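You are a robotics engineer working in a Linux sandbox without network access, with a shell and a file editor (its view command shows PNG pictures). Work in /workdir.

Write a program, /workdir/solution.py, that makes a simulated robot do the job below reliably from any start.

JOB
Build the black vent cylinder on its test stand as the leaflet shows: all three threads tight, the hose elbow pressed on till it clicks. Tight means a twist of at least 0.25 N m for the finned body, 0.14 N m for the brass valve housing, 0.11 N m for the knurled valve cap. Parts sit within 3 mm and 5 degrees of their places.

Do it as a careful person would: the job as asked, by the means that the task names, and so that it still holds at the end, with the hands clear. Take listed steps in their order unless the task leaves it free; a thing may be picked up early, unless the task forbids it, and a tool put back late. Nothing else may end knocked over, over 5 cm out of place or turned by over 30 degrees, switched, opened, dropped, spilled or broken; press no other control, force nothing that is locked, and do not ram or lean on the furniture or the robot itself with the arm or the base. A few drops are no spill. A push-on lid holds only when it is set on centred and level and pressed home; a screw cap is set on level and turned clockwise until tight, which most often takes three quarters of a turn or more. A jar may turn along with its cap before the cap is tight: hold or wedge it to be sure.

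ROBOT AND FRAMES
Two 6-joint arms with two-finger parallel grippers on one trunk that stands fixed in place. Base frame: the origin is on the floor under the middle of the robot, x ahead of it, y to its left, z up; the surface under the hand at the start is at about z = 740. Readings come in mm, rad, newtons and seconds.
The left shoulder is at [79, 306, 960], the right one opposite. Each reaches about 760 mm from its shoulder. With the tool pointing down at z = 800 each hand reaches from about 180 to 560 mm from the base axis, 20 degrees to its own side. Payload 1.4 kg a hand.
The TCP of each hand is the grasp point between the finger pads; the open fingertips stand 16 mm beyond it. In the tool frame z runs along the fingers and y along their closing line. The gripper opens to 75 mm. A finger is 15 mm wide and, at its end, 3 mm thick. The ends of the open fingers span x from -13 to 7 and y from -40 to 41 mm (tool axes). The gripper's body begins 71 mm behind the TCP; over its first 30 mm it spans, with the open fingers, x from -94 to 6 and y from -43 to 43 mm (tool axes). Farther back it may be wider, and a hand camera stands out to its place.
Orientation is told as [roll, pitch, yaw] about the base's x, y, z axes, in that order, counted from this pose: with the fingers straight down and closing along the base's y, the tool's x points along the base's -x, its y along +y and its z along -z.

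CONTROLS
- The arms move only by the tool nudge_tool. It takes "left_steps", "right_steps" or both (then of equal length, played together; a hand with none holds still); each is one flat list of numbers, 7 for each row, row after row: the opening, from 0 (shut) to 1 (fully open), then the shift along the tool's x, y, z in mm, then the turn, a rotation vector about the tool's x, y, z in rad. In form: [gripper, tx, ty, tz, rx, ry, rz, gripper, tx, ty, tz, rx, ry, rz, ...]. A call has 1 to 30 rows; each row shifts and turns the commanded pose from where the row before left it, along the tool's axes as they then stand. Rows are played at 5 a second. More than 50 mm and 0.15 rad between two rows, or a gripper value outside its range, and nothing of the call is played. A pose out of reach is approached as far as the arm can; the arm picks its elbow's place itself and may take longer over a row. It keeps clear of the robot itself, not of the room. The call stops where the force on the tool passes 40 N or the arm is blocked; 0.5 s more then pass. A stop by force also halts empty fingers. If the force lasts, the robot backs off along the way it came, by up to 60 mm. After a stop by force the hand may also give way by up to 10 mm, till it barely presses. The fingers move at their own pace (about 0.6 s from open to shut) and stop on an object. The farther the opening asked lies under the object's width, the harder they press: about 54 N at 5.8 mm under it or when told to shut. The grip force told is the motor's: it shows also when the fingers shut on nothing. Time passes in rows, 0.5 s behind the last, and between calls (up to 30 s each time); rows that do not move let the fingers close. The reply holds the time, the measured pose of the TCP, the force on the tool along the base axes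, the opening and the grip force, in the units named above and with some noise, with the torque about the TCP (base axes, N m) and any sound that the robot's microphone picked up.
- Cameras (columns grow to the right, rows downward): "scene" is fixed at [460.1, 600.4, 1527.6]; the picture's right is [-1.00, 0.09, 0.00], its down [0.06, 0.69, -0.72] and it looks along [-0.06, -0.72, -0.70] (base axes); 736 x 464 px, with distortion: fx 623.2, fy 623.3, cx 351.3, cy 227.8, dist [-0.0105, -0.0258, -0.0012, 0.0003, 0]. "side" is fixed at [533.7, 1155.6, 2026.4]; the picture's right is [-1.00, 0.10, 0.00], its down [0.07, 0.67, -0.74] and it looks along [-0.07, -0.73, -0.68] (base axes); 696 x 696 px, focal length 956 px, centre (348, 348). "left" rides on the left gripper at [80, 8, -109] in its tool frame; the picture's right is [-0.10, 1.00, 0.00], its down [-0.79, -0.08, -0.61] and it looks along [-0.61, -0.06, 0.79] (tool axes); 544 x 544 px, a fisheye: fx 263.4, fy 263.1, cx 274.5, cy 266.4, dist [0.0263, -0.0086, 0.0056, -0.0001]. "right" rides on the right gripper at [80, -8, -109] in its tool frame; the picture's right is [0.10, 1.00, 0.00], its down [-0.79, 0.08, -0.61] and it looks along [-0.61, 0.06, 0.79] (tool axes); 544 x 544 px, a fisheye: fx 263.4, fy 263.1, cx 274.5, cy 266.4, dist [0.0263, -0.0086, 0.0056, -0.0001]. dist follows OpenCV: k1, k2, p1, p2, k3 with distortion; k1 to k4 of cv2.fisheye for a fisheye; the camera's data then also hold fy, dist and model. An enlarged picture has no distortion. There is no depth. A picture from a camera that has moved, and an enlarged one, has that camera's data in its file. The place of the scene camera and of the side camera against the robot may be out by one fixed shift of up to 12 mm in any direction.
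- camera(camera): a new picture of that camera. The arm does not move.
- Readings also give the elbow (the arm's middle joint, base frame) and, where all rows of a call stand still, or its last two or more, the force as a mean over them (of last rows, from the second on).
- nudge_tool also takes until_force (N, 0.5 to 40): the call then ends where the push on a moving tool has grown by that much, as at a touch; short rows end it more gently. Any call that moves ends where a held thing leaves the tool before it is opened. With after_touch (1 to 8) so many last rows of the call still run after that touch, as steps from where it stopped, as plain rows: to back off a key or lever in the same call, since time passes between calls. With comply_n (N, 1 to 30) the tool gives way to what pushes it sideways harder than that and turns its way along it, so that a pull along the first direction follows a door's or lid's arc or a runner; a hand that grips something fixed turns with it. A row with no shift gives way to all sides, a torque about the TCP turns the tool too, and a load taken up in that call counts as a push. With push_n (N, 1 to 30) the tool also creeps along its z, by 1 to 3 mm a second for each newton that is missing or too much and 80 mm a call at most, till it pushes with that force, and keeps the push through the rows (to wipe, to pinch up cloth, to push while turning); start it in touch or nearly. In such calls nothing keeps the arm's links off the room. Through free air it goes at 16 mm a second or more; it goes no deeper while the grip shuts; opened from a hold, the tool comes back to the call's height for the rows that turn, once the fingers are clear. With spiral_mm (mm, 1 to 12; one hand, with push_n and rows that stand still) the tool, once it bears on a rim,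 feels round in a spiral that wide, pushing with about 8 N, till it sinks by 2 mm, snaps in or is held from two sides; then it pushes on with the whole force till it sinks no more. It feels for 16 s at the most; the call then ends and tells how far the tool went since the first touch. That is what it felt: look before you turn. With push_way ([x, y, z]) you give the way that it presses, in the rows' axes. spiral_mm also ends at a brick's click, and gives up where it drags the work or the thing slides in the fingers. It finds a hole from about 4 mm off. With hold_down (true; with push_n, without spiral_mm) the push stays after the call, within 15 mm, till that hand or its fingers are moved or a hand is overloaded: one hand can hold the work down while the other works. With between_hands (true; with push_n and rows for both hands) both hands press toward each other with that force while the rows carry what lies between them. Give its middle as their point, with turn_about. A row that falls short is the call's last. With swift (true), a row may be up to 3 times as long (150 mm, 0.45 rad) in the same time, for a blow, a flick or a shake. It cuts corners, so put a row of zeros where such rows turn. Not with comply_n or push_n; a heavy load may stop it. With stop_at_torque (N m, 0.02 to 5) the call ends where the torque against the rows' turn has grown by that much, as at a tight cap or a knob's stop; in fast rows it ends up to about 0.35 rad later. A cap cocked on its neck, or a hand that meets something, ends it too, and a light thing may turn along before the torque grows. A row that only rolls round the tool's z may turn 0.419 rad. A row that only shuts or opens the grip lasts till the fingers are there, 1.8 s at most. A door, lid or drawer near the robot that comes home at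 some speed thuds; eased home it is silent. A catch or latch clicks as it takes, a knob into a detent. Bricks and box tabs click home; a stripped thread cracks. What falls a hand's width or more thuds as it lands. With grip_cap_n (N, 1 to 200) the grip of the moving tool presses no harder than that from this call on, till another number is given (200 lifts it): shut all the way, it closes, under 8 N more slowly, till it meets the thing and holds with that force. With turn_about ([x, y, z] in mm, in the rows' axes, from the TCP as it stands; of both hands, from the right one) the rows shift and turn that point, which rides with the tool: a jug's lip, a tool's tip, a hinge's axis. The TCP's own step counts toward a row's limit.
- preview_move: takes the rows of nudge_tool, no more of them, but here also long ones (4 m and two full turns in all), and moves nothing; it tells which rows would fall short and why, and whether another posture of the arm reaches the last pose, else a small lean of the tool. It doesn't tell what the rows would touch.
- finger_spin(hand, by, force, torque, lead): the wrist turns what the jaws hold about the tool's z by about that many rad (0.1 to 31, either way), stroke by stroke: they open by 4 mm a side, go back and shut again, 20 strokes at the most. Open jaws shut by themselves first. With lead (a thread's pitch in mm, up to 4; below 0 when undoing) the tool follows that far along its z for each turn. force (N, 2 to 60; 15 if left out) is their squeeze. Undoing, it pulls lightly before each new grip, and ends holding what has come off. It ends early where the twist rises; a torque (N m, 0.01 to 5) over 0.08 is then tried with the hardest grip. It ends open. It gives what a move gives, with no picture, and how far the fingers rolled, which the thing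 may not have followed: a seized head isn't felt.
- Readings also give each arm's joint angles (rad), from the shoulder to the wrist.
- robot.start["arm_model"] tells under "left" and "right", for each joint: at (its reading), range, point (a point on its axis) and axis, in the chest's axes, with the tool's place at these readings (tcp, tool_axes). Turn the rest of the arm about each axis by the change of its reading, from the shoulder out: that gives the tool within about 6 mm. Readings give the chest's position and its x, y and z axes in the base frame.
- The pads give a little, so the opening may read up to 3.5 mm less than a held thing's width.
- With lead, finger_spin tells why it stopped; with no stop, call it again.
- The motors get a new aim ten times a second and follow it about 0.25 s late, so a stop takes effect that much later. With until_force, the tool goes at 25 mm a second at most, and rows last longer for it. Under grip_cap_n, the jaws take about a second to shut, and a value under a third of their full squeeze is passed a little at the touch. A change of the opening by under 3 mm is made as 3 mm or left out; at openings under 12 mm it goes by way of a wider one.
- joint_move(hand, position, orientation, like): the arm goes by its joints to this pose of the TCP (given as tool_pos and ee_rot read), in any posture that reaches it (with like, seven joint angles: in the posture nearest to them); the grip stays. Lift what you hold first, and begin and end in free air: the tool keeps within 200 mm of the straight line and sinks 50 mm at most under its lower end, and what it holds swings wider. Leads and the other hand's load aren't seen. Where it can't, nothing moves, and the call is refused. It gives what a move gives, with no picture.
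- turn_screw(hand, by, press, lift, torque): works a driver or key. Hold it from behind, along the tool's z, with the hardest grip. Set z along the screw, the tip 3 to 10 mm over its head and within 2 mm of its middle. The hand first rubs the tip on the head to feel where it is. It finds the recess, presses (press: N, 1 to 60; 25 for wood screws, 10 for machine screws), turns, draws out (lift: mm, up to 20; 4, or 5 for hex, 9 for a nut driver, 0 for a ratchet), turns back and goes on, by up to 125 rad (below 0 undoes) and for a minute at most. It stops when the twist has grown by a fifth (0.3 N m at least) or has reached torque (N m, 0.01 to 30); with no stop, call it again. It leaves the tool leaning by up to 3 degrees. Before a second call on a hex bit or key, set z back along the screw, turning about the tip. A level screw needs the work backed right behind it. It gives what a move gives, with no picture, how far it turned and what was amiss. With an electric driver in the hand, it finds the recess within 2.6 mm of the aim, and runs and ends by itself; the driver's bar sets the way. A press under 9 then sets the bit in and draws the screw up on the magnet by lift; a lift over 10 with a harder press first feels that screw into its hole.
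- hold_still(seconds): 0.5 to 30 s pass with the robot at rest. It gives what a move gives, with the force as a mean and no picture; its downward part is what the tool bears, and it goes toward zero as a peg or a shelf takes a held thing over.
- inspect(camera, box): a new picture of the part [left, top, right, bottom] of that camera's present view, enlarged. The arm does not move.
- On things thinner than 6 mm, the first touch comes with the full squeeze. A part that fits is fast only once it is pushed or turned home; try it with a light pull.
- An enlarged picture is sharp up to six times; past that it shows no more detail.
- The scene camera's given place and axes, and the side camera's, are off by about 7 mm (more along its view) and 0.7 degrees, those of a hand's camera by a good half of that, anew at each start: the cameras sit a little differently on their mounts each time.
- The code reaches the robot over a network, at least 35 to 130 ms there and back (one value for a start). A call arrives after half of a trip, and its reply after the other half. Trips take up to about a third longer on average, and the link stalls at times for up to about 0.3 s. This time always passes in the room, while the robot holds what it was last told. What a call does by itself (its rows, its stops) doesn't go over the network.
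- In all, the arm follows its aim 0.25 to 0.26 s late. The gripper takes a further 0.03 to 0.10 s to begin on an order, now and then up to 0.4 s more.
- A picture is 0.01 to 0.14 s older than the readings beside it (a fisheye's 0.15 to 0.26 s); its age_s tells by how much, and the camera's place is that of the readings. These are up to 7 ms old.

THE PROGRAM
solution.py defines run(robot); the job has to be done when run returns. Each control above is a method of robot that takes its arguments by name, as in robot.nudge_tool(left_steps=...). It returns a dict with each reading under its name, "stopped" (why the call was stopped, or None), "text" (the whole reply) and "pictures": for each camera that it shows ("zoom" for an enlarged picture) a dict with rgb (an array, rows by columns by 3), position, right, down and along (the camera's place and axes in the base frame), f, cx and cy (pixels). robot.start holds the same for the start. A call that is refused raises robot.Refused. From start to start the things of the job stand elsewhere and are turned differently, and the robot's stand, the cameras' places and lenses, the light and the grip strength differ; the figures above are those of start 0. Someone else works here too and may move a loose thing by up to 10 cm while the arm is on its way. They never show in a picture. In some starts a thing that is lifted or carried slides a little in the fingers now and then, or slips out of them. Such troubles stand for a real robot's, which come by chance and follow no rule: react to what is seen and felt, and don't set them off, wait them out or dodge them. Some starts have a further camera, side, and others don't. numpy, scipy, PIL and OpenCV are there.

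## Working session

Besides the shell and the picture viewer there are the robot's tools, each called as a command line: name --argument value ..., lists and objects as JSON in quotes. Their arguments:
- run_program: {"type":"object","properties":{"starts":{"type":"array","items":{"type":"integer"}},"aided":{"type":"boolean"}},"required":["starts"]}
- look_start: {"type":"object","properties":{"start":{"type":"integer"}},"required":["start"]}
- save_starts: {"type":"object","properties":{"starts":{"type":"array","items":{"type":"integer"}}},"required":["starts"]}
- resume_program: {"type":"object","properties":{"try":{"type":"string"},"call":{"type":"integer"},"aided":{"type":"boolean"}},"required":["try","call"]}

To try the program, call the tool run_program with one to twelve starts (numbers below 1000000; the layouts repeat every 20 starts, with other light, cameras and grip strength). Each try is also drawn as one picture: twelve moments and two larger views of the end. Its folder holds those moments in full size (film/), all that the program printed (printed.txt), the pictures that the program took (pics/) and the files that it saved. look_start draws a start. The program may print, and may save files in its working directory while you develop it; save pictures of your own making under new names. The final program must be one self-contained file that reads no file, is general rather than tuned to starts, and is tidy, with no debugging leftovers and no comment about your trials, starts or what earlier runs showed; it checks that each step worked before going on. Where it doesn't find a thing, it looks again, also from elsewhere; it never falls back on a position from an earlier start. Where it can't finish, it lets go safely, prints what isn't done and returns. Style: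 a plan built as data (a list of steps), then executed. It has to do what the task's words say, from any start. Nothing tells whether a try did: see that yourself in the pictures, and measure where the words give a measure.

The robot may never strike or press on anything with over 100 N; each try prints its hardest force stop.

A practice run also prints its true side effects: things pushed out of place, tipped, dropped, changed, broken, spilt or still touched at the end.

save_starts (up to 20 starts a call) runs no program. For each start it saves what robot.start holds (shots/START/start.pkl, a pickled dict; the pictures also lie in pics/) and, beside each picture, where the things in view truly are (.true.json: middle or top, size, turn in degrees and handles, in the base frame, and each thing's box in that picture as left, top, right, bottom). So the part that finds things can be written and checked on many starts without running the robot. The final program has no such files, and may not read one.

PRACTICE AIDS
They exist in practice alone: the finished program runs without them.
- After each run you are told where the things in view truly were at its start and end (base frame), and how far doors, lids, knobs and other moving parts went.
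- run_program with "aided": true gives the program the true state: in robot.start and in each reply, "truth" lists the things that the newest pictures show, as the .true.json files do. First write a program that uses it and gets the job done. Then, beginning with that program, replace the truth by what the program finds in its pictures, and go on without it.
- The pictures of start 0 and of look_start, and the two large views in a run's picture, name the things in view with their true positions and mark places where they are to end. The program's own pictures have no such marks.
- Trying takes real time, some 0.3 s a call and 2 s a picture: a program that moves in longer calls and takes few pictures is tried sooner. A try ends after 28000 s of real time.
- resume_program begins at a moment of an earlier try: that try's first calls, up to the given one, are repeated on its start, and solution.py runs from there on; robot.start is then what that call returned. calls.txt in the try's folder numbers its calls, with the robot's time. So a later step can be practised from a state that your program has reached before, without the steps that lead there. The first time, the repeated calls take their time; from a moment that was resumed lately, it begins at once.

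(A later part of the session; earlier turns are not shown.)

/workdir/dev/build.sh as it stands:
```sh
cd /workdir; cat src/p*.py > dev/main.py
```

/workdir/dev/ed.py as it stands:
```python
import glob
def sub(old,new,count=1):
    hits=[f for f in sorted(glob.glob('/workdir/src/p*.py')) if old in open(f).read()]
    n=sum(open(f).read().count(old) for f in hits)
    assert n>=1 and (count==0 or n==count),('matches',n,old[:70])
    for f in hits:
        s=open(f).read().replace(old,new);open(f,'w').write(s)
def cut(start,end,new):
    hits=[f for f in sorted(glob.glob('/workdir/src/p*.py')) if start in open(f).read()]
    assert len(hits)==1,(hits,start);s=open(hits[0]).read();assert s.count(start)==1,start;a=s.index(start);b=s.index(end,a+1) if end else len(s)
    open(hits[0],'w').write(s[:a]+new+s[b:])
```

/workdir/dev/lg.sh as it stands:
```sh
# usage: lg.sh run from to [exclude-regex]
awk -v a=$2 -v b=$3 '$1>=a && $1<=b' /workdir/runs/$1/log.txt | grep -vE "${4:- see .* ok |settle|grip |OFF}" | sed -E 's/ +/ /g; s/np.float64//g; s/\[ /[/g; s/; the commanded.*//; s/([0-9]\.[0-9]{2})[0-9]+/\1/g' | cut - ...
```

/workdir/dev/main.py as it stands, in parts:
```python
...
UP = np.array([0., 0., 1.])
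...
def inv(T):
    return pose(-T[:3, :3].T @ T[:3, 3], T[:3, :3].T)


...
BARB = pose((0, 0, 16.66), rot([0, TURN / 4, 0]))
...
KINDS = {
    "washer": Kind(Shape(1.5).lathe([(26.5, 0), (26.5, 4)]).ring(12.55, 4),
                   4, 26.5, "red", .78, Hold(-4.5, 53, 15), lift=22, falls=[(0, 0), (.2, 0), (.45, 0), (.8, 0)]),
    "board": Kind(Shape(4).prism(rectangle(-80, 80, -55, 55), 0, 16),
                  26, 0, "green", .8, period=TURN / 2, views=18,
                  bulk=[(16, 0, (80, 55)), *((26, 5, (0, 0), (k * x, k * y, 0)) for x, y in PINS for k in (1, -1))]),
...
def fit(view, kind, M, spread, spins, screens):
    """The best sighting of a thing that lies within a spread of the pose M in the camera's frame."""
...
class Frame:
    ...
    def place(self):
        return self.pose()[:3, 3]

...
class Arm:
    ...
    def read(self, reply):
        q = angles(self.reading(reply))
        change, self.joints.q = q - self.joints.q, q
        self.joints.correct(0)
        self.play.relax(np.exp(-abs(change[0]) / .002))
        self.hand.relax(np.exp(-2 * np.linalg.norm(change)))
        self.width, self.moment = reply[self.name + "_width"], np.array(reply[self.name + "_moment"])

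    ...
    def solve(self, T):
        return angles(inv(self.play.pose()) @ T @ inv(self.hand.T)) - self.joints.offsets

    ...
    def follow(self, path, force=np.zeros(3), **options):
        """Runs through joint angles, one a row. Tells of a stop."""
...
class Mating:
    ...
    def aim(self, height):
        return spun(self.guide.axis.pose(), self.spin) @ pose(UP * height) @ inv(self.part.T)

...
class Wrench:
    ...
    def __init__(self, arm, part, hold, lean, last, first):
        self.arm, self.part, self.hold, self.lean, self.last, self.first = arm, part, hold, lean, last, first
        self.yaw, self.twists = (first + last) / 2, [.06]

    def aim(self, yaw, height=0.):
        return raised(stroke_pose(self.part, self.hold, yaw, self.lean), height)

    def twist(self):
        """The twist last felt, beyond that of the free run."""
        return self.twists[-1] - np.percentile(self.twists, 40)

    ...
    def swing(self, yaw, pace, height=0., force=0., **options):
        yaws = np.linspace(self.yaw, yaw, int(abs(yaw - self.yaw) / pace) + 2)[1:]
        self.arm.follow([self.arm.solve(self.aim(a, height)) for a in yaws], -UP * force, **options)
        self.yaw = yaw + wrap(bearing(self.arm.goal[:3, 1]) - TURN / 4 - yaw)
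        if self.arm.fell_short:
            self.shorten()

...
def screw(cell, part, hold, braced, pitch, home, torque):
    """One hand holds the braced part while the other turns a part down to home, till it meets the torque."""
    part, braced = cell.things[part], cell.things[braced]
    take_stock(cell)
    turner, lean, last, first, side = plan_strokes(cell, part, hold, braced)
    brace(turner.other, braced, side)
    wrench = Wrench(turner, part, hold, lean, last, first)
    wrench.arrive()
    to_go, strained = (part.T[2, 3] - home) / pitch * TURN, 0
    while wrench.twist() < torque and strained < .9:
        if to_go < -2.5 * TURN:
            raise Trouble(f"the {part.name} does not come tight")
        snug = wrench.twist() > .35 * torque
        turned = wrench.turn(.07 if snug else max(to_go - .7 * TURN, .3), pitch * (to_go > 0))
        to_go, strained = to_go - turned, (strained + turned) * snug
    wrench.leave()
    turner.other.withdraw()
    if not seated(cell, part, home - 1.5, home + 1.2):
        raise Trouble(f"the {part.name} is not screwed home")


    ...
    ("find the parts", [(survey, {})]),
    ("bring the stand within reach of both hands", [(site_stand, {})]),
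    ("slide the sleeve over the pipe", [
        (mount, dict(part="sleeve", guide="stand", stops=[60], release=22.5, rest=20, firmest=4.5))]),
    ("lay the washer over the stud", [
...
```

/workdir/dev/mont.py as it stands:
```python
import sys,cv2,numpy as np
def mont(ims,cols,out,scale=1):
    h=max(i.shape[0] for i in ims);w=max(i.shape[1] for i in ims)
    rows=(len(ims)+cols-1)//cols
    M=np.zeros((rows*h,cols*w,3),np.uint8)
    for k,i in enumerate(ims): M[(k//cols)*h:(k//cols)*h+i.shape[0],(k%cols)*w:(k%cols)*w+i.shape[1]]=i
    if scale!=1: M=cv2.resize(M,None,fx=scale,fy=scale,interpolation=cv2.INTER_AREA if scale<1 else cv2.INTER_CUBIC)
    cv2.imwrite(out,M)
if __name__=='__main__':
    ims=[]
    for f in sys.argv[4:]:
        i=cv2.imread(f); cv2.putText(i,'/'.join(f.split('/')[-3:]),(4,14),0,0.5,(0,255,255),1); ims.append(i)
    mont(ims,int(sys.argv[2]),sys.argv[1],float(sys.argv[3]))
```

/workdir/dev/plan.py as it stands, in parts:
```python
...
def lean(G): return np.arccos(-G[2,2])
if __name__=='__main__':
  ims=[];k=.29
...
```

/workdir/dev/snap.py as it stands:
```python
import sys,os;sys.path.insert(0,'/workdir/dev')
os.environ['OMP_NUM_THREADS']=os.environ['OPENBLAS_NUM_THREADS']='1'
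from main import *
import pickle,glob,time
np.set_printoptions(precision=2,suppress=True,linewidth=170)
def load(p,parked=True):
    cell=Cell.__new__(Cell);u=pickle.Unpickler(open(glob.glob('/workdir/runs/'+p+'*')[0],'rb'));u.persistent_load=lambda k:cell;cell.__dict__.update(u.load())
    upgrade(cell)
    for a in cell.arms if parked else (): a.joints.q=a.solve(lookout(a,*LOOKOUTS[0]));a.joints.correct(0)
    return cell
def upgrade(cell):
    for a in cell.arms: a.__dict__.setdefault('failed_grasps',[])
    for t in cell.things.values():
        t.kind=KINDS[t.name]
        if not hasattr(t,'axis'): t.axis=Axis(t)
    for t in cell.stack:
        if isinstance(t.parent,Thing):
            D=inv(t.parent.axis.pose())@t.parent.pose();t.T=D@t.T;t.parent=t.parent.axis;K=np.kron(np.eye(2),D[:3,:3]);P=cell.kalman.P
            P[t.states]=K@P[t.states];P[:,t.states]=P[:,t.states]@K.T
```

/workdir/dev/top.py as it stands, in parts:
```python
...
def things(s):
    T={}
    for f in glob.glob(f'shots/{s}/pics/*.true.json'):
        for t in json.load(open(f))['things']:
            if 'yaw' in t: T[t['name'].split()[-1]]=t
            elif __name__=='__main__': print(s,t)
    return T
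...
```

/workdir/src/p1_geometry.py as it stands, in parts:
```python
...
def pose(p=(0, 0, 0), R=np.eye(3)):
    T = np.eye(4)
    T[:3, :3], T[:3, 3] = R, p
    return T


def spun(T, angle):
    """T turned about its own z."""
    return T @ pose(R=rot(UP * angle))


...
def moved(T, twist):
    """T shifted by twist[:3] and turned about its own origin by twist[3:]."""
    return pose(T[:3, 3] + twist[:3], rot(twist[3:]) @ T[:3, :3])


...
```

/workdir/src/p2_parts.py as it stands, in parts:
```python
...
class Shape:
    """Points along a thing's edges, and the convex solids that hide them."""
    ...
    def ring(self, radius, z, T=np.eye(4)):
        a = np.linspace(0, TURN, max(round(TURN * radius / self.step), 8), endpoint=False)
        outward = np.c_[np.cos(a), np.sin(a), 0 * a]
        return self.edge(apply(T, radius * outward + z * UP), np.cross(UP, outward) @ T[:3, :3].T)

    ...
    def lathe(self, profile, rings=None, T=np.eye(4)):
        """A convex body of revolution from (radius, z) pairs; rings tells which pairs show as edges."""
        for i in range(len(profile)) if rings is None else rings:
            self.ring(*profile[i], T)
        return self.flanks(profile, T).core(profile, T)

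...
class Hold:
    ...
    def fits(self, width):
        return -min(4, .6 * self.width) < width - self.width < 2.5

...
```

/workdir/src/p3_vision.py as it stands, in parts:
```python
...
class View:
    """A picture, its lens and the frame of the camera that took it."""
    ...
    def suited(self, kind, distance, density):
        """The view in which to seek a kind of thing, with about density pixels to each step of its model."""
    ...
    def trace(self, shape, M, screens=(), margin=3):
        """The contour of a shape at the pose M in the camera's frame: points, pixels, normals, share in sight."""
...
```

```bash
cd /workdir; cat dev/debug.py
```

```text
import os,sys,time,pickle,traceback
os.environ['OMP_NUM_THREADS']=os.environ['OPENBLAS_NUM_THREADS']='1'
import main
from snap import upgrade
from main import *
cv2.setNumThreads(1)
np.set_printoptions(precision=1,suppress=True,linewidth=200)
LOG=open('log.txt','w',buffering=1);S=dict(n=0,t=0,truth={},last=None)
def log(*a): print('%4d %5.0f'%(S['n'],S['t']),*a,file=LOG)
def wrapm(cls,name):
    def deco(f):
        old=getattr(cls,name);setattr(cls,name,lambda *a,**k:f(old,*a,**k))
    return deco
@wrapm(Cell,'call')
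def _(old,self,control,**k):
    r=old(self,control,**k);S['n']+=1;S['t']=r.get('clock',S['t']);S['cell']=self
    if 'left_tool_pos' in r: S['r']=r
    S['now']={t['name'].split()[-1]:t for t in r.get('truth',[]) if 'yaw' in t};S['truth'].update(S['now'])
    h=[l for l in r['text'].splitlines() if l.startswith('heard')]
    if r.get('stopped') or h: log('   !',r.get('stopped'),h)
    return r
def true_place(t):
    return np.array([*t['centre'][:2],np.mean(t['foot_top_z'])])-8*heading(np.radians(t['yaw']))*t['name'].endswith('elbow')
@wrapm(main,'fit')
def _(old,view,kind,M,spread,spins,screens):
    s=old(view,kind,M,spread,spins,screens);S['last']=(view,kind.shape,spun(M,s.spin),spread,0,0,screens,s);return s
@wrapm(Cell,'sight')
def _(old,self,thing,camera):
    S['last']=None;M0c=camera.T;self.rest();M0,H=self.bearing_on(thing,camera);C=H@self.kalman.P@H.T;ok=old(self,thing,camera)
    if S['last']:
        view,shape,M,spread,twist,scale,screens,s=S['last'];t=S['now'].get(thing.name)
        e=apply(thing.pose(),UP*thing.kind.height/2)-true_place(t) if t else ''
        if s.information is None: s.information=np.zeros((6,6))
        d=s.twist@np.linalg.solve(np.eye(6)+s.information@C,s.information@s.twist)
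        log('    see %-7s %-5s %s q=%.2f sh=%.2f d2=%.0f w2=%.0f'%(thing.name,camera.name,'ok' if ok else 'NO',s.quality,s.share,d,s.twist@np.linalg.solve(spread,s.twist)),s.twist*[1,1,1,57,57,57],'err',e)
        S.setdefault('rec',[]).append(dict(n=S['n'],thing=thing.name,cam=camera.name,q={a.name:a.joints.q for a in self.arms},M=moved(M,s.twist),I=s.information,quality=s.quality,truth=t,ok=ok,T=thing.pose(),mount=S.setdefault('m'+camera.name,M0c)))
        px=view.trace(shape,moved(M,s.twist),screens)[1];p0=view.trace(shape,M,screens,-1e9)[1]
        if len(px):
            A=np.vstack([px,p0]);c=(A.max(0)+A.min(0))/2;k=300/(np.ptp(A,axis=0).max()*1.2+20)
            im=cv2.warpAffine(np.uint8(np.clip(view.rgb[...,::-1]*(2 if view.rgb.dtype!=np.uint8 else 1),0,255)),np.c_[np.eye(2)*k,150-c*k],(300,300))
            for p in p0[::3]: cv2.circle(im,tuple(np.int32(((p-c)*k+150)*8)),4,(0,255,0),-1,cv2.LINE_AA,3)
            for p in px: cv2.circle(im,tuple(np.int32(((p-c)*k+150)*8)),4,(255,0,255),-1,cv2.LINE_AA,3)
            cv2.imwrite('s%04d_%s_%s_%s.jpg'%(S['n'],thing.name,camera.name,'ok' if ok else 'NO'),im)
    return ok
@wrapm(Cell,'find')
def _(old,self,thing,*a,**k):
    t0=time.process_time();old(self,thing,*a,**k);ok=thing.known;t=S['truth'].get(thing.name)
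    log('FIND',thing.name,ok,thing.place(),thing.pose()[:3,2],'err',apply(thing.pose(),UP*thing.kind.height/2)-true_place(t) if t and ok else '?','cpu %.1f'%(time.process_time()-t0));return ok
@wrapm(Arm,'settle')
def _(old,self,T,*a,**k):
    n=S['n'];r=old(self,T,*a,**k);log('    settle',self.name,S['n']-n,twist_to(self.hand.pose(),T)*[1,1,1,57,57,57]);return r
def traced(name,cls=main,show=lambda *a,**k:'',after=lambda r,*a,**k:None):
    old=getattr(cls,name)
    def f(*a,**k):
        s=show(*a,**k)
        if s is not None: log('>>',name,s)
        try: r=old(*a,**k)
        except Trouble as e:
            log('TROUBLE in',name,e);raise
        s=after(r,*a,**k)
        if s is not None: log('  <',name,*s)
        return r
    setattr(cls,name,f)
    for _,moves in main.PLAN: moves[:]=[(f if g is old else g,a) for g,a in moves]
def tilt(T): return np.degrees(T[:2,2])
def inhand(arm):
    t=arm.held;return t.T[:3,3],'lean %.1f roll %.1f'%(np.degrees(np.arctan2(-t.T[0,2],-t.T[2,2])),np.degrees(t.T[1,2])),'w',arm.width
for n in ('survey','site_stand','recover'): traced(n)
for n in ('mount','screw','press_home'): traced(n,show=lambda c,part,**k:part+' cpu %.0f'%time.process_time())
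traced('pick',show=lambda t,g:None,after=lambda r,t,g:(*inhand(g.arm),'meant',inv(g.T)[:3,3]))
traced('close_on',show=lambda t,g:(g.arm.name,t.name,'lean %.2f r %.0f w %.0f'%(np.arccos(-g.T[2,2]),g.arm.reach(t.place()),g.hold.width)))
traced('set_down');traced('slide_stand',show=lambda c,w:(w[0],w[-1]),after=lambda r,c,w:(c.stand.place(),))
mst=lambda r,m,*a:(a,m.offset(),'tilt',tilt(inv(m.guide.pose())@m.part.pose()),'F',np.array(S['r'][m.arm.name+'_ft_force']))
for n in ('press','wiggle','turn'): traced(n,Mating,lambda *a:None,mst)
traced('watch',Mating,lambda *a:None,lambda r,m:(*mst(r,m)[1:4],'guide',tilt(m.guide.pose()),'in hand',*inhand(m.arm)))
traced('turn',Wrench,lambda *a:None,lambda r,w,*x:('%.2f z %.2f tw %.2f Mz %.2f %.2f'%(r,w.part.T[2,3],w.twist(),w.arm.moment[2],w.arm.other.moment[2]),'w',w.arm.width,twist_to(w.arm.goal,w.arm.hand.pose())*[1,1,1,57,57,57]))
traced('regrip',Wrench,lambda *a:None,lambda r,w:(tilt(w.part.pose()),[(n[:2],S['truth'][n]['yaw'],S['truth'][n]['foot_top_z'][0]) for n in (w.part.name,w.part.parent.thing.name)]))
traced('seated',show=lambda *a:None,after=lambda r,c,p,*x:(p.name,p.T[:3,3],tilt(p.T)))
traced('plan_strokes',show=lambda *a:None,after=lambda r,*a:(r[0].name,np.array(r[1:])))
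@wrapm(Arm,'nudge')
def _(old,self,rows,**k):
    r=old(self,rows,**k)
    if 'stop_at_torque' in k: S['mz']=self.moment[2];S['w']=self.width
    if 'grip_cap_n' in k and rows[0]==0: log('    grip',self.name,self.width)
    return r

import copyreg
@wrapm(Cell,'__init__')
def _(old,self,robot):
    if not S.get('load'): old(self,robot)
    else:
        self.__dict__.clear();u=pickle.Unpickler(open(S['load'],'rb'));u.persistent_load=lambda k:self;self.__dict__.update(u.load());self.robot=robot
        upgrade(self)
def snapshot(cell,i):
    d={k:v for k,v in cell.__dict__.items() if k!='robot'};d['shots']={}
    p=pickle.Pickler(open('step%02d_%d.pkl'%(i,S['n']),'wb'));p.persistent_id=lambda o:1 if o is cell else None;p.dump(d)
def play(robot,load=None,last=99,attempts=None):
    first=0
    if load:
        import glob
        f=S['load']=glob.glob('/workdir/runs/'+load+'*')[0];first,S['n']=map(int,f.split('step')[-1][:-4].split('_'))
    def snap(i,f):
        def g(cell,**k):
            if i not in S.setdefault('snaps',[]): S['snaps'].append(i);snapshot(cell,i)
            return f(cell,**k)
        return g
    main.PLAN[:]=[(t,[(snap(i,f),a) for f,a in m]) for i,(t,m) in enumerate(main.PLAN)][first:last+1]
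    if attempts: main.ATTEMPTS=attempts
    main.run(robot);print('cpu %.0f'%time.process_time())
import re
@wrapm(Cell,'call')
def _(old,self,control,**k):
    r=old(self,control,**k)
    for l in r['text'].splitlines():
        key=re.sub(r'[-0-9., \[\]]+','',l)
        if ' row ' in l and 'stopped' not in l: log('   !',l[:200])
        elif key not in S.setdefault('lines',set()):
            S['lines'].add(key)
            if S['n']>12 and ':' not in l[:22]: log('   TEXT',l[:300])
    return r
@wrapm(Arm,'follow')
def _(old,self,path,*a,**k):
    r=old(self,path,*a,**k);d=twist_to(self.command,self.reading(S['r']))*[1,1,1,57,57,57]
    if np.abs(d[:3]).max()>9 or np.abs(d[3:]).max()>1.5: log('   OFF',self.name,d,'q',self.joints.q,'sag',np.int32(self.sag*1000),'F',np.array(S['r'][self.name+'_ft_force']))
    return r

traced('barb_way',show=lambda *a:None,after=lambda r,c:('%.0f'%np.degrees(bearing(r)),S['truth'].get('stand',{}).get('yaw')))
traced('suppose',Cell,lambda *a:None,lambda r,c,t,T,cam:(t.name,cam.name,T[:3,3],T[:3,2],'%.2f'%r))
traced('set_aside',show=lambda c,t,*a:t.name)
main.DBG=lambda *a:log('   DBG',*a)

traced('put_back');traced('in_place',show=lambda *a:None,after=lambda r,*a:(r,) if r else None)
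traced('shorten',Wrench,lambda *a:None,lambda r,w:(np.array([w.last,w.yaw,w.first]),))
T0=time.time()
@wrapm(Cell,'call')
def _(old,self,control,**k):
    S['own']=S.get('own',0)+1
    if S['own']>S.get('cap',2400) or os.path.exists('/workdir/tmp/STOP'): raise RuntimeError('dev cap')
    return old(self,control,**k)
def chaos(drops):
    def drop(arm,phase):
        if arm.held and drops.get(arm.held.name)==phase:
            del drops[arm.held.name];log('DROP',arm.held.name,phase,arm.held.place());f=arm.held.hold.squeeze
            arm.grip(arm.width+8);arm.grip(0,f);arm.cell.call('camera',camera='scene');t=S['now'].get(arm.held.name);log('   lies',t and (t['centre'],t['foot_top_z']))
            raise Trouble('dev drop')
    @wrapm(Arm,'travel')
    def _(old,self,T):
        drop(self,'lift')
        if self.held and drops.get(self.held.name)=='travel':
            c=self.route(self.solve(T),12)
            if c: self.go(list(np.linspace(c[0],(c[0]+c[1])/2,10)))
            drop(self,'travel')
        old(self,T);drop(self,'top')
    @wrapm(Mating,'sink')
    def _(old,self,*a):
        drop(self.arm,'lined');return old(self,*a)
traced('suppose_seated',Cell,lambda *a:None,lambda r,c,t:(t.name,'%.2f'%r))

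@wrapm(Cell,'sight')
def _(old,self,thing,camera):
    r=old(self,thing,camera)
    if r and thing.name=='elbow' and 'elbow' in S['now'] and thing.place()[2]>900: log('    spin %.1f true %.1f'%(np.degrees(bearing(thing.pose()[:3,0])),S['now']['elbow']['yaw']))
    return r
```

```bash
cd /workdir; sh dev/lg.sh 043_start61 575 612 'see .* ok' | cut -c1-150; echo; sh dev/lg.sh 043_start76 0 9999 'see .* ok' | grep -m1 -B8 -A22 "torque grew" | cut -c1-150
```

```text
 575 465 settle right 1 [0.1 -0.1 0.2 -0.1 -0.2 0.1]
 576 466 grip right 33.6
 576 466 < regrip [0.1 -0.2] [('bo', -55.0, 822.0), ('sl', -62.0, 760.0)]
 577 467 < turn 0.20 z 62.12 tw -0.02 Mz 0.05 0.00 w 33.6 [-0. -0. -0.5 0.1 0.4 0.9]
 578 469 < turn 0.30 z 62.12 tw 0.01 Mz 0.08 -0.02 w 33.6 [-0.2 0.3 -0.3 0.2 0.4 0.7]
 579 470 < turn 0.30 z 62.12 tw -0.03 Mz 0.04 -0.02 w 33.6 [-0.4 0.4 -0.5 0. 0.5 0.7]
 580 471 < turn 0.30 z 62.12 tw 0.06 Mz 0.13 -0.04 w 33.6 [-0.4 1.3 -0.5 0.1 0.7 0.9]
 581 473 < turn 0.30 z 62.12 tw 0.03 Mz 0.10 -0.02 w 33.6 [-0.2 1. -0.5 0.2 0.7 0.9]
 582 474 < turn 0.30 z 62.12 tw 0.10 Mz 0.17 -0.10 w 33.1 [-0.5 1.5 -0.6 0.3 0.9 1.6]
 583 477 OFF right [1. 3.7 7.9 0.4 -1.2 3.7] q [0.4 0.8 0.8 1.3 0.2 1. ] sag [-4 12 -16 10 1 -6] F [0.3 -1.7 1.4]
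 583 477 < turn 0.30 z 62.12 tw 0.50 Mz 0.57 -0.35 w 33.1 [-0.3 0.4 -0.8 -0.3 0.6 3.9]
 589 485 settle right 2 [0.3 -0.1 -0.2 -0.1 -0.2 -0.2]
 590 486 grip right 33.6
 590 486 < regrip [0.1 -0.3] [('bo', -148.0, 822.0), ('sl', -62.0, 760.0)]
 591 487 OFF right [0. 4.2 8.9 0.7 -1.4 2.5] q [0.3 0.8 0.9 1.3 -0.3 -0.9] sag [-6 10 -6 2 0 -10] F [4.2 0.5 4.8]
 591 487 < turn 0.07 z 62.11 tw 0.32 Mz 0.39 -0.21 w 33.6 [-0.2 0.5 -1.2 -0. 0. 2.7]
 592 488 OFF right [0.5 4.3 8.8 0.9 -1.2 2.9] q [0.3 0.8 0.9 1.3 -0.3 -0.8] sag [-6 10 -6 2 0 -10] F [3.5 0.5 3.3]
 592 488 < turn 0.07 z 62.11 tw 0.29 Mz 0.36 -0.22 w 33.6 [0.2 0.5 -1.3 0.2 0.2 3.1]
 593 489 OFF right [1.3 4.9 9.1 1.1 -1.2 1.3] q [0.3 0.7 0.9 1.3 -0.2 -0.7] sag [-6 10 -6 2 0 -10] F [9.3 3.7 6.8]
 593 489 < turn 0.07 z 62.11 tw 0.04 Mz 0.12 -0.11 w 33.1 [0.8 1. -1. 0.3 0.2 1.5]
 594 490 ! stopped in row 3 (right hand): the torque grew by the amount asked
 594 490 TEXT stopped in row 3 (right hand): the torque grew by the amount asked
 594 490 < turn 0.08 z 62.11 tw -0.17 Mz -0.10 -0.04 w 33.1 [0. 0. 0. 0. 0. 0.]
 595 491 ! stopped in row 3 (right hand): the torque grew by the amount asked
 595 491 < turn 0.04 z 62.11 tw -0.28 Mz -0.21 0.01 w 33.1 [0. 0. 0. 0. 0. 0.]
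 596 493 OFF right [2.6 4.7 8.7 1. -1.3 2.5] q [0.3 0.7 1. 1.2 -0.1 -0.3] sag [-6 10 -6 2 0 -10] F [2.4 1. 4.1]
 596 493 < turn 0.30 z 62.11 tw 0.10 Mz 0.17 -0.12 w 33.1 [1.6 0.7 -1.6 0.1 0.3 2.7]
 597 495 OFF right [1.8 3.5 8.8 0.7 -1.4 4.3] q [0.4 0.7 1. 1.1 -0.1 -0.1] sag [-6 10 -6 2 0 -10] F [2.9 1.3 4.7]
 597 495 < turn 0.30 z 62.11 tw 0.40 Mz 0.47 -0.30 w 33.6 [0.6 -0.6 -1.6 -0.1 0.3 4.5]
 598 496 OFF right [2.4 4.1 8.8 0.8 -1.4 3.6] q [0.4 0.7 1. 1.1 -0. 0. ] sag [-6 10 -6 2 0 -10] F [1.5 -0.6 3.3]
 598 496 < turn 0.07 z 62.11 tw 0.21 Mz 0.29 -0.29 w 33.3 [1.1 -0.1 -1.6 -0. 0.3 3.8]
 599 497 OFF right [3.5 4.7 8.9 1. -1.6 3.1] q [0.4 0.7 1. 1.1 -0. 0.1] sag [-6 10 -6 2 0 -10] F [0.6 -0.6 2.4]
 599 497 < turn 0.07 z 62.11 tw 0.20 Mz 0.28 -0.25 w 33.1 [2.1 0.5 -1.7 0.1 0.1 3.3]
 600 498 OFF right [3.8 5.2 9.4 0.9 -1.8 4.4] q [0.4 0.7 1. 1.1 0. 0.1] sag [-6 10 -6 2 0 -10] F [8.5 1.8 6. ]
 600 498 < turn 0.07 z 62.11 tw 0.51 Mz 0.59 -0.41 w 33.1 [2.4 1. -1.2 0. -0. 4.6]
 601 499 OFF right [0.8 3.2 2.3 0.5 -0.6 1.5] q [0.4 0.7 1. 1.1 0. 0.1] sag [-6 10 -6 2 0 -10] F [9.2 4.3 5.9]

 557 480 < turn 0.19 z 62.61 tw 0.14 Mz 0.21 -0.13 w 33.1 [-1.7 0.2 1.2 0.2 0.7 1.9]
 563 489 settle right 2 [-0.4 0.4 -1.1 -0.1 0.1 -0. ]
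 564 490 grip right 33.4
 564 490 < regrip [0.2 -0.2] [('bo', -10.0, 822.0), ('sl', 156.0, 760.0)]
 565 492 OFF right [2.4 -0.4 10.6 0.8 -0.8 0.4] q [0.6 0.6 1.2 1.3 -0.4 -1.3] sag [3 6 4 -8 -6 -1] F [2.2 1.4 4.1]
 565 492 < turn 0.20 z 62.57 tw 0.01 Mz 0.08 -0.05 w 33.4 [-0.3 0. 0.7 0.1 0.3 0.7]
 566 494 OFF right [2.9 0.5 10.4 1. -1.3 1. ] q [0.7 0.5 1.3 1.1 -0.3 -1. ] sag [3 6 4 -8 -6 -1] F [2.3 1. 4. ]
 566 494 < turn 0.30 z 62.47 tw 0.03 Mz 0.10 -0.19 w 33.1 [-0.5 0.5 0.2 0.2 0. 1.4]
 567 495 ! stopped in row 4 (right hand): the torque grew by the amount asked
 567 495 TEXT stopped in row 4 (right hand): the torque grew by the amount asked
 567 495 < turn 0.21 z 62.40 tw -0.20 Mz -0.13 0.09 w 32.9 [0. 0. 0. 0. 0. 0.]
 568 496 OFF right [3.1 1.4 10.7 0.8 -1.5 3.4] q [0.7 0.4 1.4 1. -0.2 -0.5] sag [3 6 4 -8 -6 -1] F [1.9 1.2 5.1]
 568 496 < turn 0.30 z 62.40 tw 0.31 Mz 0.38 -0.32 w 32.9 [-1.3 0.8 0.1 -0.1 0. 3.8]
 569 497 OFF right [3.2 1.4 10.7 1.1 -1.5 2.1] q [0.7 0.4 1.4 0.9 -0.1 -0.4] sag [3 6 4 -8 -6 -1] F [1.4 0.1 4.8]
 569 497 < turn 0.07 z 62.40 tw 0.04 Mz 0.12 -0.21 w 32.9 [-1.3 0.9 0.1 0.1 0. 2.5]
 570 499 ! stopped in row 4 (right hand): the torque grew by the amount asked
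 570 499 < turn 0.15 z 62.40 tw -0.17 Mz -0.10 -0.03 w 33.1 [0. 0. 0. 0. 0. 0.]
 571 501 OFF right [3.8 1.6 10.3 0.8 -1.7 2.7] q [0.7 0.4 1.4 0.9 0. 0. ] sag [3 6 4 -8 -6 -1] F [1.1 0.3 3.5]
 571 501 < turn 0.30 z 62.40 tw 0.31 Mz 0.38 -0.28 w 32.9 [-0.9 1.1 -0.4 -0.1 -0. 3.1]
 572 502 OFF right [3.7 1.3 10.3 0.9 -1.6 1.1] q [0.7 0.4 1.4 0.9 0.1 0.1] sag [3 6 4 -8 -6 -1] F [-1.1 0.6 4.6]
 572 502 < turn 0.07 z 62.40 tw 0.02 Mz 0.10 -0.13 w 32.9 [-1. 1. -0.4 -0. -0. 1.6]
 573 503 ! stopped in row 4 (right hand): the torque grew by the amount asked
 573 503 < turn 0.16 z 62.40 tw -0.18 Mz -0.11 0.01 w 33.1 [0. 0. 0. 0. 0. 0.]
 574 504 ! stopped in row 3 (right hand): the torque grew by the amount asked
 574 504 < turn 0.03 z 62.40 tw -0.28 Mz -0.21 -0.02 w 33.1 [0. 0. 0. 0. 0. 0.]
 575 506 ! stopped in row 4 (right hand): the torque grew by the amount asked
 575 506 < turn 0.19 z 62.40 tw -0.10 Mz -0.03 -0.12 w 32.9 [0. 0. 0. 0. 0. 0.]
 576 507 ! stopped in row 3 (right hand): the torque grew by the amount asked
 576 507 < turn 0.03 z 62.40 tw -0.24 Mz -0.18 0.09 w 33.1 [0. 0. 0. 0. 0. 0.]
 577 508 ! stopped in row 3 (right hand): the torque grew by the amount asked
 577 508 < turn 0.04 z 62.40 tw -0.43 Mz -0.37 0.20 w 33.1 [0. 0. 0. 0. 0. 0.]
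```

```bash
cd /workdir; sh dev/lg.sh 043_start47 0 9999 'see .* ok' | grep -m1 -B12 -A24 "torque grew" | cut -c1-150; diff <(cat tmp/src_041/p5*.py tmp/src_041/p9*.py) <(cat src/p5*.py src/p9*.py)
```

```text
 737 650 < turn 0.30 z 113.99 tw -0.06 Mz 0.00 -0.05 w 23.0 [0.1 1.2 -0.4 0.2 -0.2 0.7]
 738 651 < turn 0.30 z 113.93 tw 0.01 Mz 0.08 -0.07 w 23.0 [0. 0.9 -0.6 0.2 -0.2 0.8]
 739 653 < turn 0.30 z 113.87 tw 0.03 Mz 0.10 -0.07 w 23.0 [0.6 1. -0.5 0.1 -0.3 0.9]
 740 654 < turn 0.10 z 113.85 tw -0.05 Mz 0.01 -0.01 w 23.0 [0.8 0.8 -0.7 0.2 -0.2 0.6]
 745 661 settle left 1 [0.6 0.3 0.2 -0. 0.1 0.2]
 746 662 grip left 23.0
 746 662 < regrip [-0.3 -0.1] [('ho', -49.0, 935.0), ('bo', -85.0, 822.0)]
 747 663 < turn 0.20 z 113.81 tw 0.01 Mz 0.08 -0.01 w 23.0 [-0.5 -0.5 -0.2 0.2 0. 0.7]
 748 665 < turn 0.30 z 113.75 tw -0.05 Mz 0.01 -0.04 w 23.0 [-0.1 0. -0.3 0.2 0.1 0.6]
 749 666 < turn 0.30 z 113.69 tw 0.04 Mz 0.11 -0.05 w 23.0 [-0.2 0.2 -0. 0.3 0.1 1. ]
 750 667 OFF left [-0.6 -0.8 6. -0.3 -1.1 2. ] q [-0.5 0.2 1.6 1.1 0.1 0.4] sag [2 11 -4 0 0 6] F [-0.4 0. 1.5]
 750 667 < turn 0.30 z 113.63 tw 0.12 Mz 0.19 -0.16 w 23.0 [-0.2 0.2 -0.3 0.2 -0.1 1.8]
 751 669 ! stopped in row 4 (left hand): the torque grew by the amount asked
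 751 669 TEXT stopped in row 4 (left hand): the torque grew by the amount asked
 751 669 < turn 0.17 z 113.60 tw -0.12 Mz -0.06 -0.01 w 23.4 [0. 0. 0. 0. 0. 0.]
 752 670 ! stopped in row 3 (left hand): the torque grew by the amount asked
 752 670 < turn 0.00 z 113.60 tw -0.18 Mz -0.12 -0.06 w 23.4 [0. 0. 0. 0. 0. 0.]
 753 671 ! stopped in row 3 (left hand): the torque grew by the amount asked
 753 671 < turn 0.01 z 113.60 tw -0.15 Mz -0.09 0.00 w 23.4 [0. 0. 0. 0. 0. 0.]
 754 672 ! stopped in row 3 (left hand): the torque grew by the amount asked
 754 672 < turn 0.01 z 113.60 tw -0.04 Mz 0.02 -0.07 w 23.4 [0. 0. 0. 0. 0. 0.]
 755 673 ! stopped in row 3 (left hand): the torque grew by the amount asked
 755 673 < turn 0.01 z 113.60 tw -0.20 Mz -0.14 -0.03 w 23.4 [0. 0. 0. 0. 0. 0.]
 756 674 ! stopped in row 3 (left hand): the torque grew by the amount asked
 756 674 < turn 0.01 z 113.60 tw -0.07 Mz -0.02 -0.01 w 23.4 [0. 0. 0. 0. 0. 0.]
 757 675 ! stopped in row 3 (left hand): the torque grew by the amount asked
 757 675 < turn 0.01 z 113.60 tw -0.13 Mz -0.08 -0.03 w 23.4 [0. 0. 0. 0. 0. 0.]
 758 676 ! stopped in row 3 (left hand): the torque grew by the amount asked
 758 676 < turn 0.01 z 113.60 tw -0.15 Mz -0.10 -0.01 w 23.4 [0. 0. 0. 0. 0. 0.]
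 759 677 ! stopped in row 3 (left hand): the torque grew by the amount asked
 759 677 < turn 0.01 z 113.60 tw -0.06 Mz -0.01 -0.02 w 23.4 [0. 0. 0. 0. 0. 0.]
 760 678 ! stopped in row 3 (left hand): the torque grew by the amount asked
 760 678 < turn 0.00 z 113.60 tw -0.18 Mz -0.13 -0.01 w 23.4 [0. 0. 0. 0. 0. 0.]
 761 679 ! stopped in row 3 (left hand): the torque grew by the amount asked
 761 679 < turn 0.01 z 113.60 tw -0.10 Mz -0.05 0.03 w 23.4 [0. 0. 0. 0. 0. 0.]
 762 680 ! stopped in row 3 (left hand): the torque grew by the amount asked
 762 680 < turn 0.01 z 113.60 tw -0.09 Mz -0.04 -0.08 w 23.4 [0. 0. 0. 0. 0. 0.]
13a14
> SELF_GUARD = 54    # the robot may keep the palm as far as this from its own platform
16c17,18
< HAND_BALLS = np.array([*itertools.product((-10, -44, -78), (-27, 0, 27), (-77,), (19,)), (-85, 0, -103, 22),
---
> PALM = list(itertools.product((-10, -44, -78), (-27, 0, 27), (-77,)))
> HAND_BALLS = np.array([*((*point, 19) for point in PALM), (-85, 0, -103, 22),
89c91
<         self.goal, self.retreat, self.fell_short = self.hand.pose(), None, False
---
>         self.goal, self.retreat, self.fell_short, self.failed_grasps = self.hand.pose(), None, False, []
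151c153
<         for q in map(self.solve, poses):
---
>         for T, q in zip(poses, map(self.solve, poses)):
154a157
>             room = min(room, PLATFORM.distance(apply(T, PALM)).min() - SELF_GUARD)
157a161,164
>     def misgivings(self, T):
>         """The toll on a grasp that is like some that have failed."""
>         return 1.5 * sum(np.linalg.norm(twist_to(G, T) * (1, 1, 1, 90, 90, 90)) < 45 for G in self.failed_grasps)
> 
239a247
>         sag = self.sag
242c250
<             if np.linalg.norm(twist_to(self.hand.pose(), T) * (1, 1, .7, 40, 40, 20)) < tolerance:
---
>             if self.fell_short or np.linalg.norm(twist_to(self.hand.pose(), T) * (1, 1, .7, 40, 40, 20)) < tolerance:
245a254,256
>         if np.linalg.norm(self.hand.place() - T[:3, 3]) > 10:
>             self.sag = sag
>             raise Trouble(f"the {self.name} hand does not get to its place")
390c401,404
<     mating, part.seat = Mating(arm, guide, best_spin(arm, part, inv(part.T), places, spins)[1]), (guide, rest)
---
>     effort, spin = best_spin(arm, part, inv(part.T), places, spins)
>     if np.isinf(effort):
>         _, spin = best_spin(arm, part, inv(part.T), places, spin + np.linspace(-.3, .3, 7))
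>     mating, part.seat = Mating(arm, guide, spin), (guide, rest)
422a437,438
>     part.unsettle(.1)
>     cell.look(part, [grasp.arm.camera, *cell.cameras])
583c599
< RETRIES = 5
---
> RETRIES = 6
```

```bash
cd /workdir; cp -r src tmp/src_043; grep -c "torque grew" runs/*/log.txt | grep -v ":0"; grep -l -i "crack" runs/*/log.txt | head; cd dev; python - <<'EOF'
from ed import *
sub('''        self.yaw, self.twists = (first + last) / 2, [.06]
''','''        self.yaw, self.twists, self.stops = (first + last) / 2, [.06], 0
''')
sub('''        self.arm.follow([self.arm.solve(self.aim(a, height)) for a in yaws], -UP * force, **options)
''','''        if self.arm.follow([self.arm.solve(self.aim(a, height)) for a in yaws], -UP * force, **options):
            self.stops += 1
''')
sub('''    while wrench.twist() < torque and strained < .9:
''','''    while wrench.twist() < torque and strained < .9 and wrench.stops < 2:
''')
sub('''        snug = wrench.twist() > .35 * torque
''','''        snug = wrench.stops > 0 or wrench.twist() > .35 * torque
''')
sub('''    ("bring the stand within reach of both hands", [(site_stand, {})]),
    ("slide the sleeve over the pipe", [
''','''    ("bring the stand within reach of both hands and slide the sleeve over its pipe", [
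        (site_stand, {}),
''')
sub('''< width - self.width < 2.5''','''< width - self.width < max(2.5, .18 * self.width)''')
EOF
cd ..; sh dev/build.sh; grep -h "spin " runs/043_start72/log.txt | awk '{print $1,$4,$6}' | tr '\n' ';' | cut -c1-1500; ls runs/043_start72/pics | tail -4; ls runs/043_start72/pics | wc -l
```

```text
runs/029_start7/log.txt:5
runs/034_start1/log.txt:2
runs/043_start47/log.txt:183
runs/043_start61/log.txt:3
runs/043_start68/log.txt:3
runs/043_start76/log.txt:8
1749 -114.7 -116.0;1750 -114.9 -116.0;1751 -114.9 -116.0;1760 -114.9 -116.0;1761 -115.0 -116.0;1762 -115.0 -116.0;1774 -116.8 -116.0;1775 -117.1 -116.0;1776 -117.1 -116.0;1789 -112.7 -114.0;1790 -112.8 -114.0;1791 -112.8 -114.0;1800 -115.4 -114.0;1801 -115.1 -114.0;1802 -115.0 -114.0;1803 -114.5 -114.0;1811 -114.6 -114.0;1816 -114.7 -114.0;1819 -114.7 -114.0;1824 -119.1 -114.0;1825 -112.9 -114.0;1826 -112.9 -114.0;1827 -112.9 -114.0;1845 -127.7 -117.0;1846 -127.6 -117.0;1847 -127.4 -117.0;1848 -127.4 -117.0;1854 -127.5 -117.0;1858 -127.5 -117.0;1862 -127.4 -117.0;1867 -119.0 -117.0;1868 -118.8 -117.0;1869 -117.6 -117.0;1870 -117.8 -117.0;1888 -114.5 -114.0;1889 -114.6 -114.0;1890 -114.7 -114.0;1891 -114.5 -114.0;1897 -114.6 -114.0;1902 -114.6 -114.0;1905 -114.6 -114.0;1910 -119.1 -115.0;1911 -113.4 -115.0;1912 -113.3 -115.0;1913 -113.3 -115.0;1930 -115.7 -116.0;1931 -115.9 -116.0;1932 -115.9 -116.0;1933 -115.7 -116.0;1939 -115.7 -116.0;1943 -115.7 -116.0;1946 -115.7 -116.0;1952 -120.8 -116.0;1953 -115.2 -116.0;1954 -117.8 -116.0;1955 -113.2 -116.0;1973 -109.5 -118.0;1974 -110.3 -118.0;1975 -110.3 -118.0;1976 -111.2 -118.0;1982 -111.3 -118.0;1987 -111.2 -118.0;1990 -111.2 -118.0;1995 -115.5 -118.0;1996 -116.6 -118.0;1997 -116.5 -118.0;1998 -116.5 -118.0;2015 -127.8 -117.0;2016 -127.7 -117.0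;2017 -127.4 -117.0;2018 -127.5 -117.0;2024 -127.5 -117.0;2028 -127.5 -117.0;2031 -127.5 -117.0;2037 -118.9 -117.0;2038 -118.8 -117.0;2039 -117.6 -117.0;2040 -117.8 -117.0;2058 -114.6 -115.0
994_zoom.json
994_zoom.png
999_zoom.json
999_zoom.png
1892
```

```bash
cd /workdir; ls runs/043_start72/pics | grep -E "^18(2[3-7]|4[4-8])"; cat runs/043_start72/pics/1845_zoom.json | cut -c1-700; echo; sed -n '1843,1847p' runs/043_start72/calls.txt | cut -c1-160; sh dev/lg.sh 043_start72 1820 1850 'settle|OFF' | cut -c1-140; python dev/mont.py tmp/m.png 4 1 runs/043_start72/s1824* runs/043_start72/s1825* runs/043_start72/s184[5-8]* runs/043_start72/s1867* runs/043_start72/s1973*
```

```text
1825_zoom.json
1825_zoom.png
1826_zoom.json
1826_zoom.png
1827_zoom.json
1827_zoom.png
1844_zoom.json
1844_zoom.png
1845_zoom.json
1845_zoom.png
{"position": [338.4, -93.8, 1085.2], "right": [-0.6722, 0.7389, -0.0473], "down": [0.1135, 0.1659, 0.9796], "along": [0.7317, 0.6531, -0.1954], "f": 2029.3, "cx": 315.4, "cy": 433.0, "age_s": 0.217}

1843 1772.0 s inspect
1844 1772.2 s inspect
1845 1772.4 s inspect
1846 1772.6 s inspect
1847 1772.9 s inspect
1822 1751 grip left 31.0
1824 1752 see elbow left ok q=0.64 sh=0.90 d2=1 w2=1 [0.3 0.3 -0.2 -0.6 0.2 -0.2] err [5.9 -1.2 -0. ]
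1824 1752 spin -119.1 true -114.0
1825 1752 see elbow side ok q=0.72 sh=0.88 d2=0 w2=0 [0.3 0. -0.3 -0.2 0.3 0.8] err [6. -1. -0.1]
1825 1752 spin -112.9 true -114.0
1826 1752 see elbow left ok q=0.61 sh=0.91 d2=0 w2=0 [-0. 0.1 0.1 -0.5 -1.2 -0.1] err [6. -1. -0.]
1826 1752 spin -112.9 true -114.0
1827 1752 see elbow right ok q=0.82 sh=0.25 d2=0 w2=0 [-0.5 0. 0.7 0.1 -0.1 -0. ] err [6.1 -1.1 -0.1]
1827 1752 spin -112.9 true -114.0
1832 1759 ! stopped in row 2 (left hand): the arm was blocked
1832 1759 TEXT stopped in row 2 (left hand): the arm was blocked
1836 1764 TROUBLE in press_home the elbow did not click
1836 1764 >> recover 
1838 1770 >> mount elbow cpu 128
1840 1771 see stand left ok q=0.86 sh=0.51 d2=2 w2=1 [0.7 -1. 1.4 -0.2 0.1 -0.1] err [9. -0.5 0.7]
1841 1771 see cap scene ok q=0.80 sh=0.67 d2=0 w2=1 [-0.3 0.4 -1.8 -0.4 -0.1 0.1] err [6.2 -0.2 0.1]
1842 1771 see cap side ok q=0.85 sh=0.61 d2=0 w2=0 [-0.1 0.1 0.1 -0.2 0.1 -0.1] err [6.1 -0.3 0.1]
1843 1771 see cap left ok q=0.71 sh=0.68 d2=2 w2=0 [0.6 0.7 -0.1 0.1 -0. -0.2] err [6.2 -0.3 0.1]
1844 1771 see cap right ok q=0.74 sh=0.67 d2=0 w2=0 [-0.5 -0.2 -0.5 0.3 -0.1 -0.3] err [6.2 -0.3 0.1]
1845 1771 see elbow scene ok q=0.72 sh=1.00 d2=0 w2=1 [-0.2 0.2 -1.6 -0.1 -0. -0.1] err [6.7 -0.8 0.1]
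1845 1771 spin -127.7 true -117.0
1846 1771 see elbow side ok q=0.66 sh=1.00 d2=0 w2=0 [0.2 0.1 0.2 -0. -0.2 -0.4] err [6.8 -0.7 0. ]
1846 1771 spin -127.6 true -117.0
1847 1771 see elbow left ok q=0.58 sh=1.00 d2=2 w2=4 [0.5 0.2 -0.8 -0.1 2.4 -1.7] err [6.8 -0.7 0.2]
1847 1771 spin -127.4 true -117.0
1848 1771 see elbow right ok q=0.64 sh=1.00 d2=0 w2=0 [0.2 -0.2 0.1 0.1 0.1 0.3] err [6.8 -0.7 0.1]
1848 1771 spin -127.4 true -117.0
1848 1771 < seated elbow [0.2 -0.2 25.5] [-0. 0.2]
1848 1771 < in_place True
1848 1771 >> press_home elbow cpu 129
1850 1771 < barb_way -115 -115.0
1850 1771 >> close_on ('left', 'elbow', 'lean 0.85 r 554 w 32')
```

View /workdir/tmp/m.png

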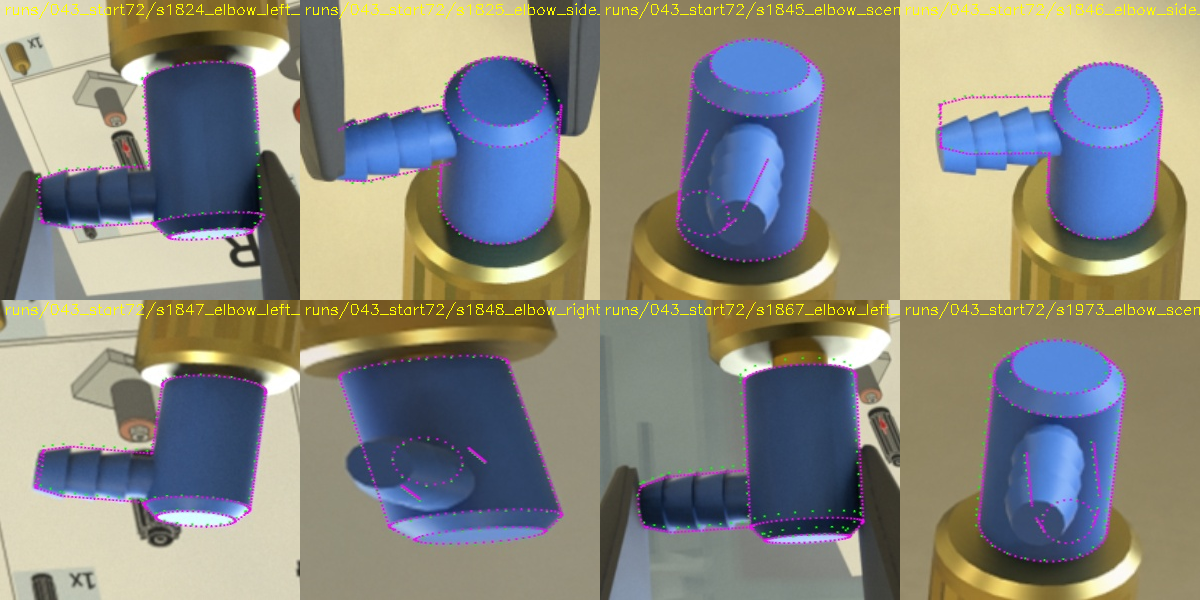

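```bash
cd /workdir; nproc; cat > dev/t27.py <<'EOF'
import os,sys,re,glob,json,pickle
os.environ['OMP_NUM_THREADS']=os.environ['OPENBLAS_NUM_THREADS']='1'
sys.path.insert(0,'/workdir/dev')
from main import *
cv2.setNumThreads(1)
cases=[]
for d in sorted(glob.glob('/workdir/runs/043_start*')):
    calls=[int(l.split()[0]) for l in open(d+'/calls.txt') if l.split()[-1]=='inspect']
    pics=sorted(glob.glob(d+'/pics/*_zoom.png'),key=lambda f:int(f.split('/')[-1].split('_')[0]))
    L=open(d+'/log.txt').read().splitlines();k=0
    for a,b in zip(L,L[1:]):
        m=re.search(r'spin (\S+) true (\S+)',b)
        if m and len(calls)==len(pics):
            n=int(b.split()[0]);sh=float(re.search(r'sh=(\S+)',a)[1])
            if sh>.95 and k<14: cases.append((pics[calls.index(n)],a.split()[4],float(m[2]),d,n));k+=1
    print(d,len(calls),len(pics),k)
pickle.dump(cases,open('/workdir/tmp/elbow_cases.pkl','wb'))
EOF
python dev/t27.py; cat dev/snap.py; tail -5 runs/043_start61/printed.txt | cut -c1-200
```

```text
2
/workdir/runs/043_start105 512 512 0
/workdir/runs/043_start118 1804 1804 0
/workdir/runs/043_start47 634 634 9
/workdir/runs/043_start57 664 664 12
/workdir/runs/043_start61 649 649 7
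/workdir/runs/043_start62 684 684 6
/workdir/runs/043_start64 687 687 7
/workdir/runs/043_start65 622 622 7
/workdir/runs/043_start68 564 564 10
/workdir/runs/043_start71 666 666 9
/workdir/runs/043_start72 937 937 14
/workdir/runs/043_start76 610 610 7
import sys,os;sys.path.insert(0,'/workdir/dev')
os.environ['OMP_NUM_THREADS']=os.environ['OPENBLAS_NUM_THREADS']='1'
from main import *
import pickle,glob,time
np.set_printoptions(precision=2,suppress=True,linewidth=170)
def load(p,parked=True):
    cell=Cell.__new__(Cell);u=pickle.Unpickler(open(glob.glob('/workdir/runs/'+p+'*')[0],'rb'));u.persistent_load=lambda k:cell;cell.__dict__.update(u.load())
    upgrade(cell)
    for a in cell.arms if parked else (): a.joints.q=a.solve(lookout(a,*LOOKOUTS[0]));a.joints.correct(0)
    return cell
def upgrade(cell):
    for a in cell.arms: a.__dict__.setdefault('failed_grasps',[])
    for t in cell.things.values():
        t.kind=KINDS[t.name]
        if not hasattr(t,'axis'): t.axis=Axis(t)
    for t in cell.stack:
        if isinstance(t.parent,Thing):
            D=inv(t.parent.axis.pose())@t.parent.pose();t.T=D@t.T;t.parent=t.parent.axis;K=np.kron(np.eye(2),D[:3,:3]);P=cell.kalman.P
            P[t.states]=K@P[t.states];P[:,t.states]=P[:,t.states]@K.T
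The vent cylinder is built.
cpu 93
```

```bash
cd /workdir; cat > dev/t28.py <<'EOF'
import sys,json;sys.path.insert(0,'/workdir/dev')
from snap import *
import dataclasses,main
cv2.setNumThreads(1)
def mk(r0=4.4,r1=3.15,z0=10.2,rings=(0,),neck=3.5):
    s=Shape(.8).lathe([(8, 0), (8, 21), (6, 23)]).lathe([(neck,8),(neck,z0)],[],BARB).ring(r1,24,BARB)
    h=(24-z0)/3
    for k in range(3): s.lathe([(r0,z0+k*h),(r1,z0+k*h+h)],rings,BARB)
    return dataclasses.replace(KINDS['elbow'],shape=s)
NEW=mk();OLD=KINDS['elbow']
def view_of(f):
    p=json.load(open(f[:-3]+'json'));p['rgb']=cv2.imread(f)[...,::-1].copy();return p,View(p,None)
if __name__=='__main__':
    out=[];cells={};ims=[]
    for f,cam,yaw,d,n in pickle.load(open('/workdir/tmp/elbow_cases.pkl','rb')):
        c=cells.get(d) or cells.setdefault(d,load(d.split('/')[-1]+'/step09'))
        p,v=view_of(f);u,_,vt=np.linalg.svd(np.transpose([p['right'],p['down'],p['along']]));C=pose(p['position'],u@vt)
        M=inv(C)@spun(pose(c.things['cap'].place()+25*UP),np.radians(yaw))
        for _ in range(3):
            px=v.trace(OLD.shape,M,(),-1e9)[1];M[:2,3]+=(v.size/2-(px.max(0)+px.min(0))/2)/v.focal*M[2,3]
        w=v.suited(OLD,M[2,3],4)
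        for sp in ([3,3,15,.06,.06,.06],[1,1,6,.04,.04,.04],[.5,.5,3,.03,.03,.03]):
            s=fit(w,NEW,M,np.diag(sp)**2,[0],());M=moved(M,s.twist)
        if s.quality>.5:
            out.append((f,cam,M))
            px=v.trace(NEW.shape,M)[1];cc=(px.max(0)+px.min(0))/2;k=200/(np.ptp(px,axis=0).max()*1.15)
            im=cv2.warpAffine(v.rgb[...,::-1].copy(),np.c_[np.eye(2)*k,100-cc*k],(200,200))
            for q in px: cv2.circle(im,tuple(np.int32(((q-cc)*k+100)*8)),3,(255,0,255),-1,cv2.LINE_AA,3)
            cv2.putText(im,'%d %.2f'%(len(out)-1,s.quality),(2,12),0,.4,(0,255,255));ims.append(im)
    print(len(out));pickle.dump(out,open('/workdir/tmp/elbow_ref.pkl','wb'))
    ims=ims[::3][:24];cv2.imwrite('/workdir/tmp/m.png',np.vstack([np.hstack(ims[i:i+6]) for i in range(0,len(ims)//6*6,6)]))
EOF
time python dev/t28.py
```

```text
88
real	0m23.445s
user	0m22.622s
sys	0m0.292s
```

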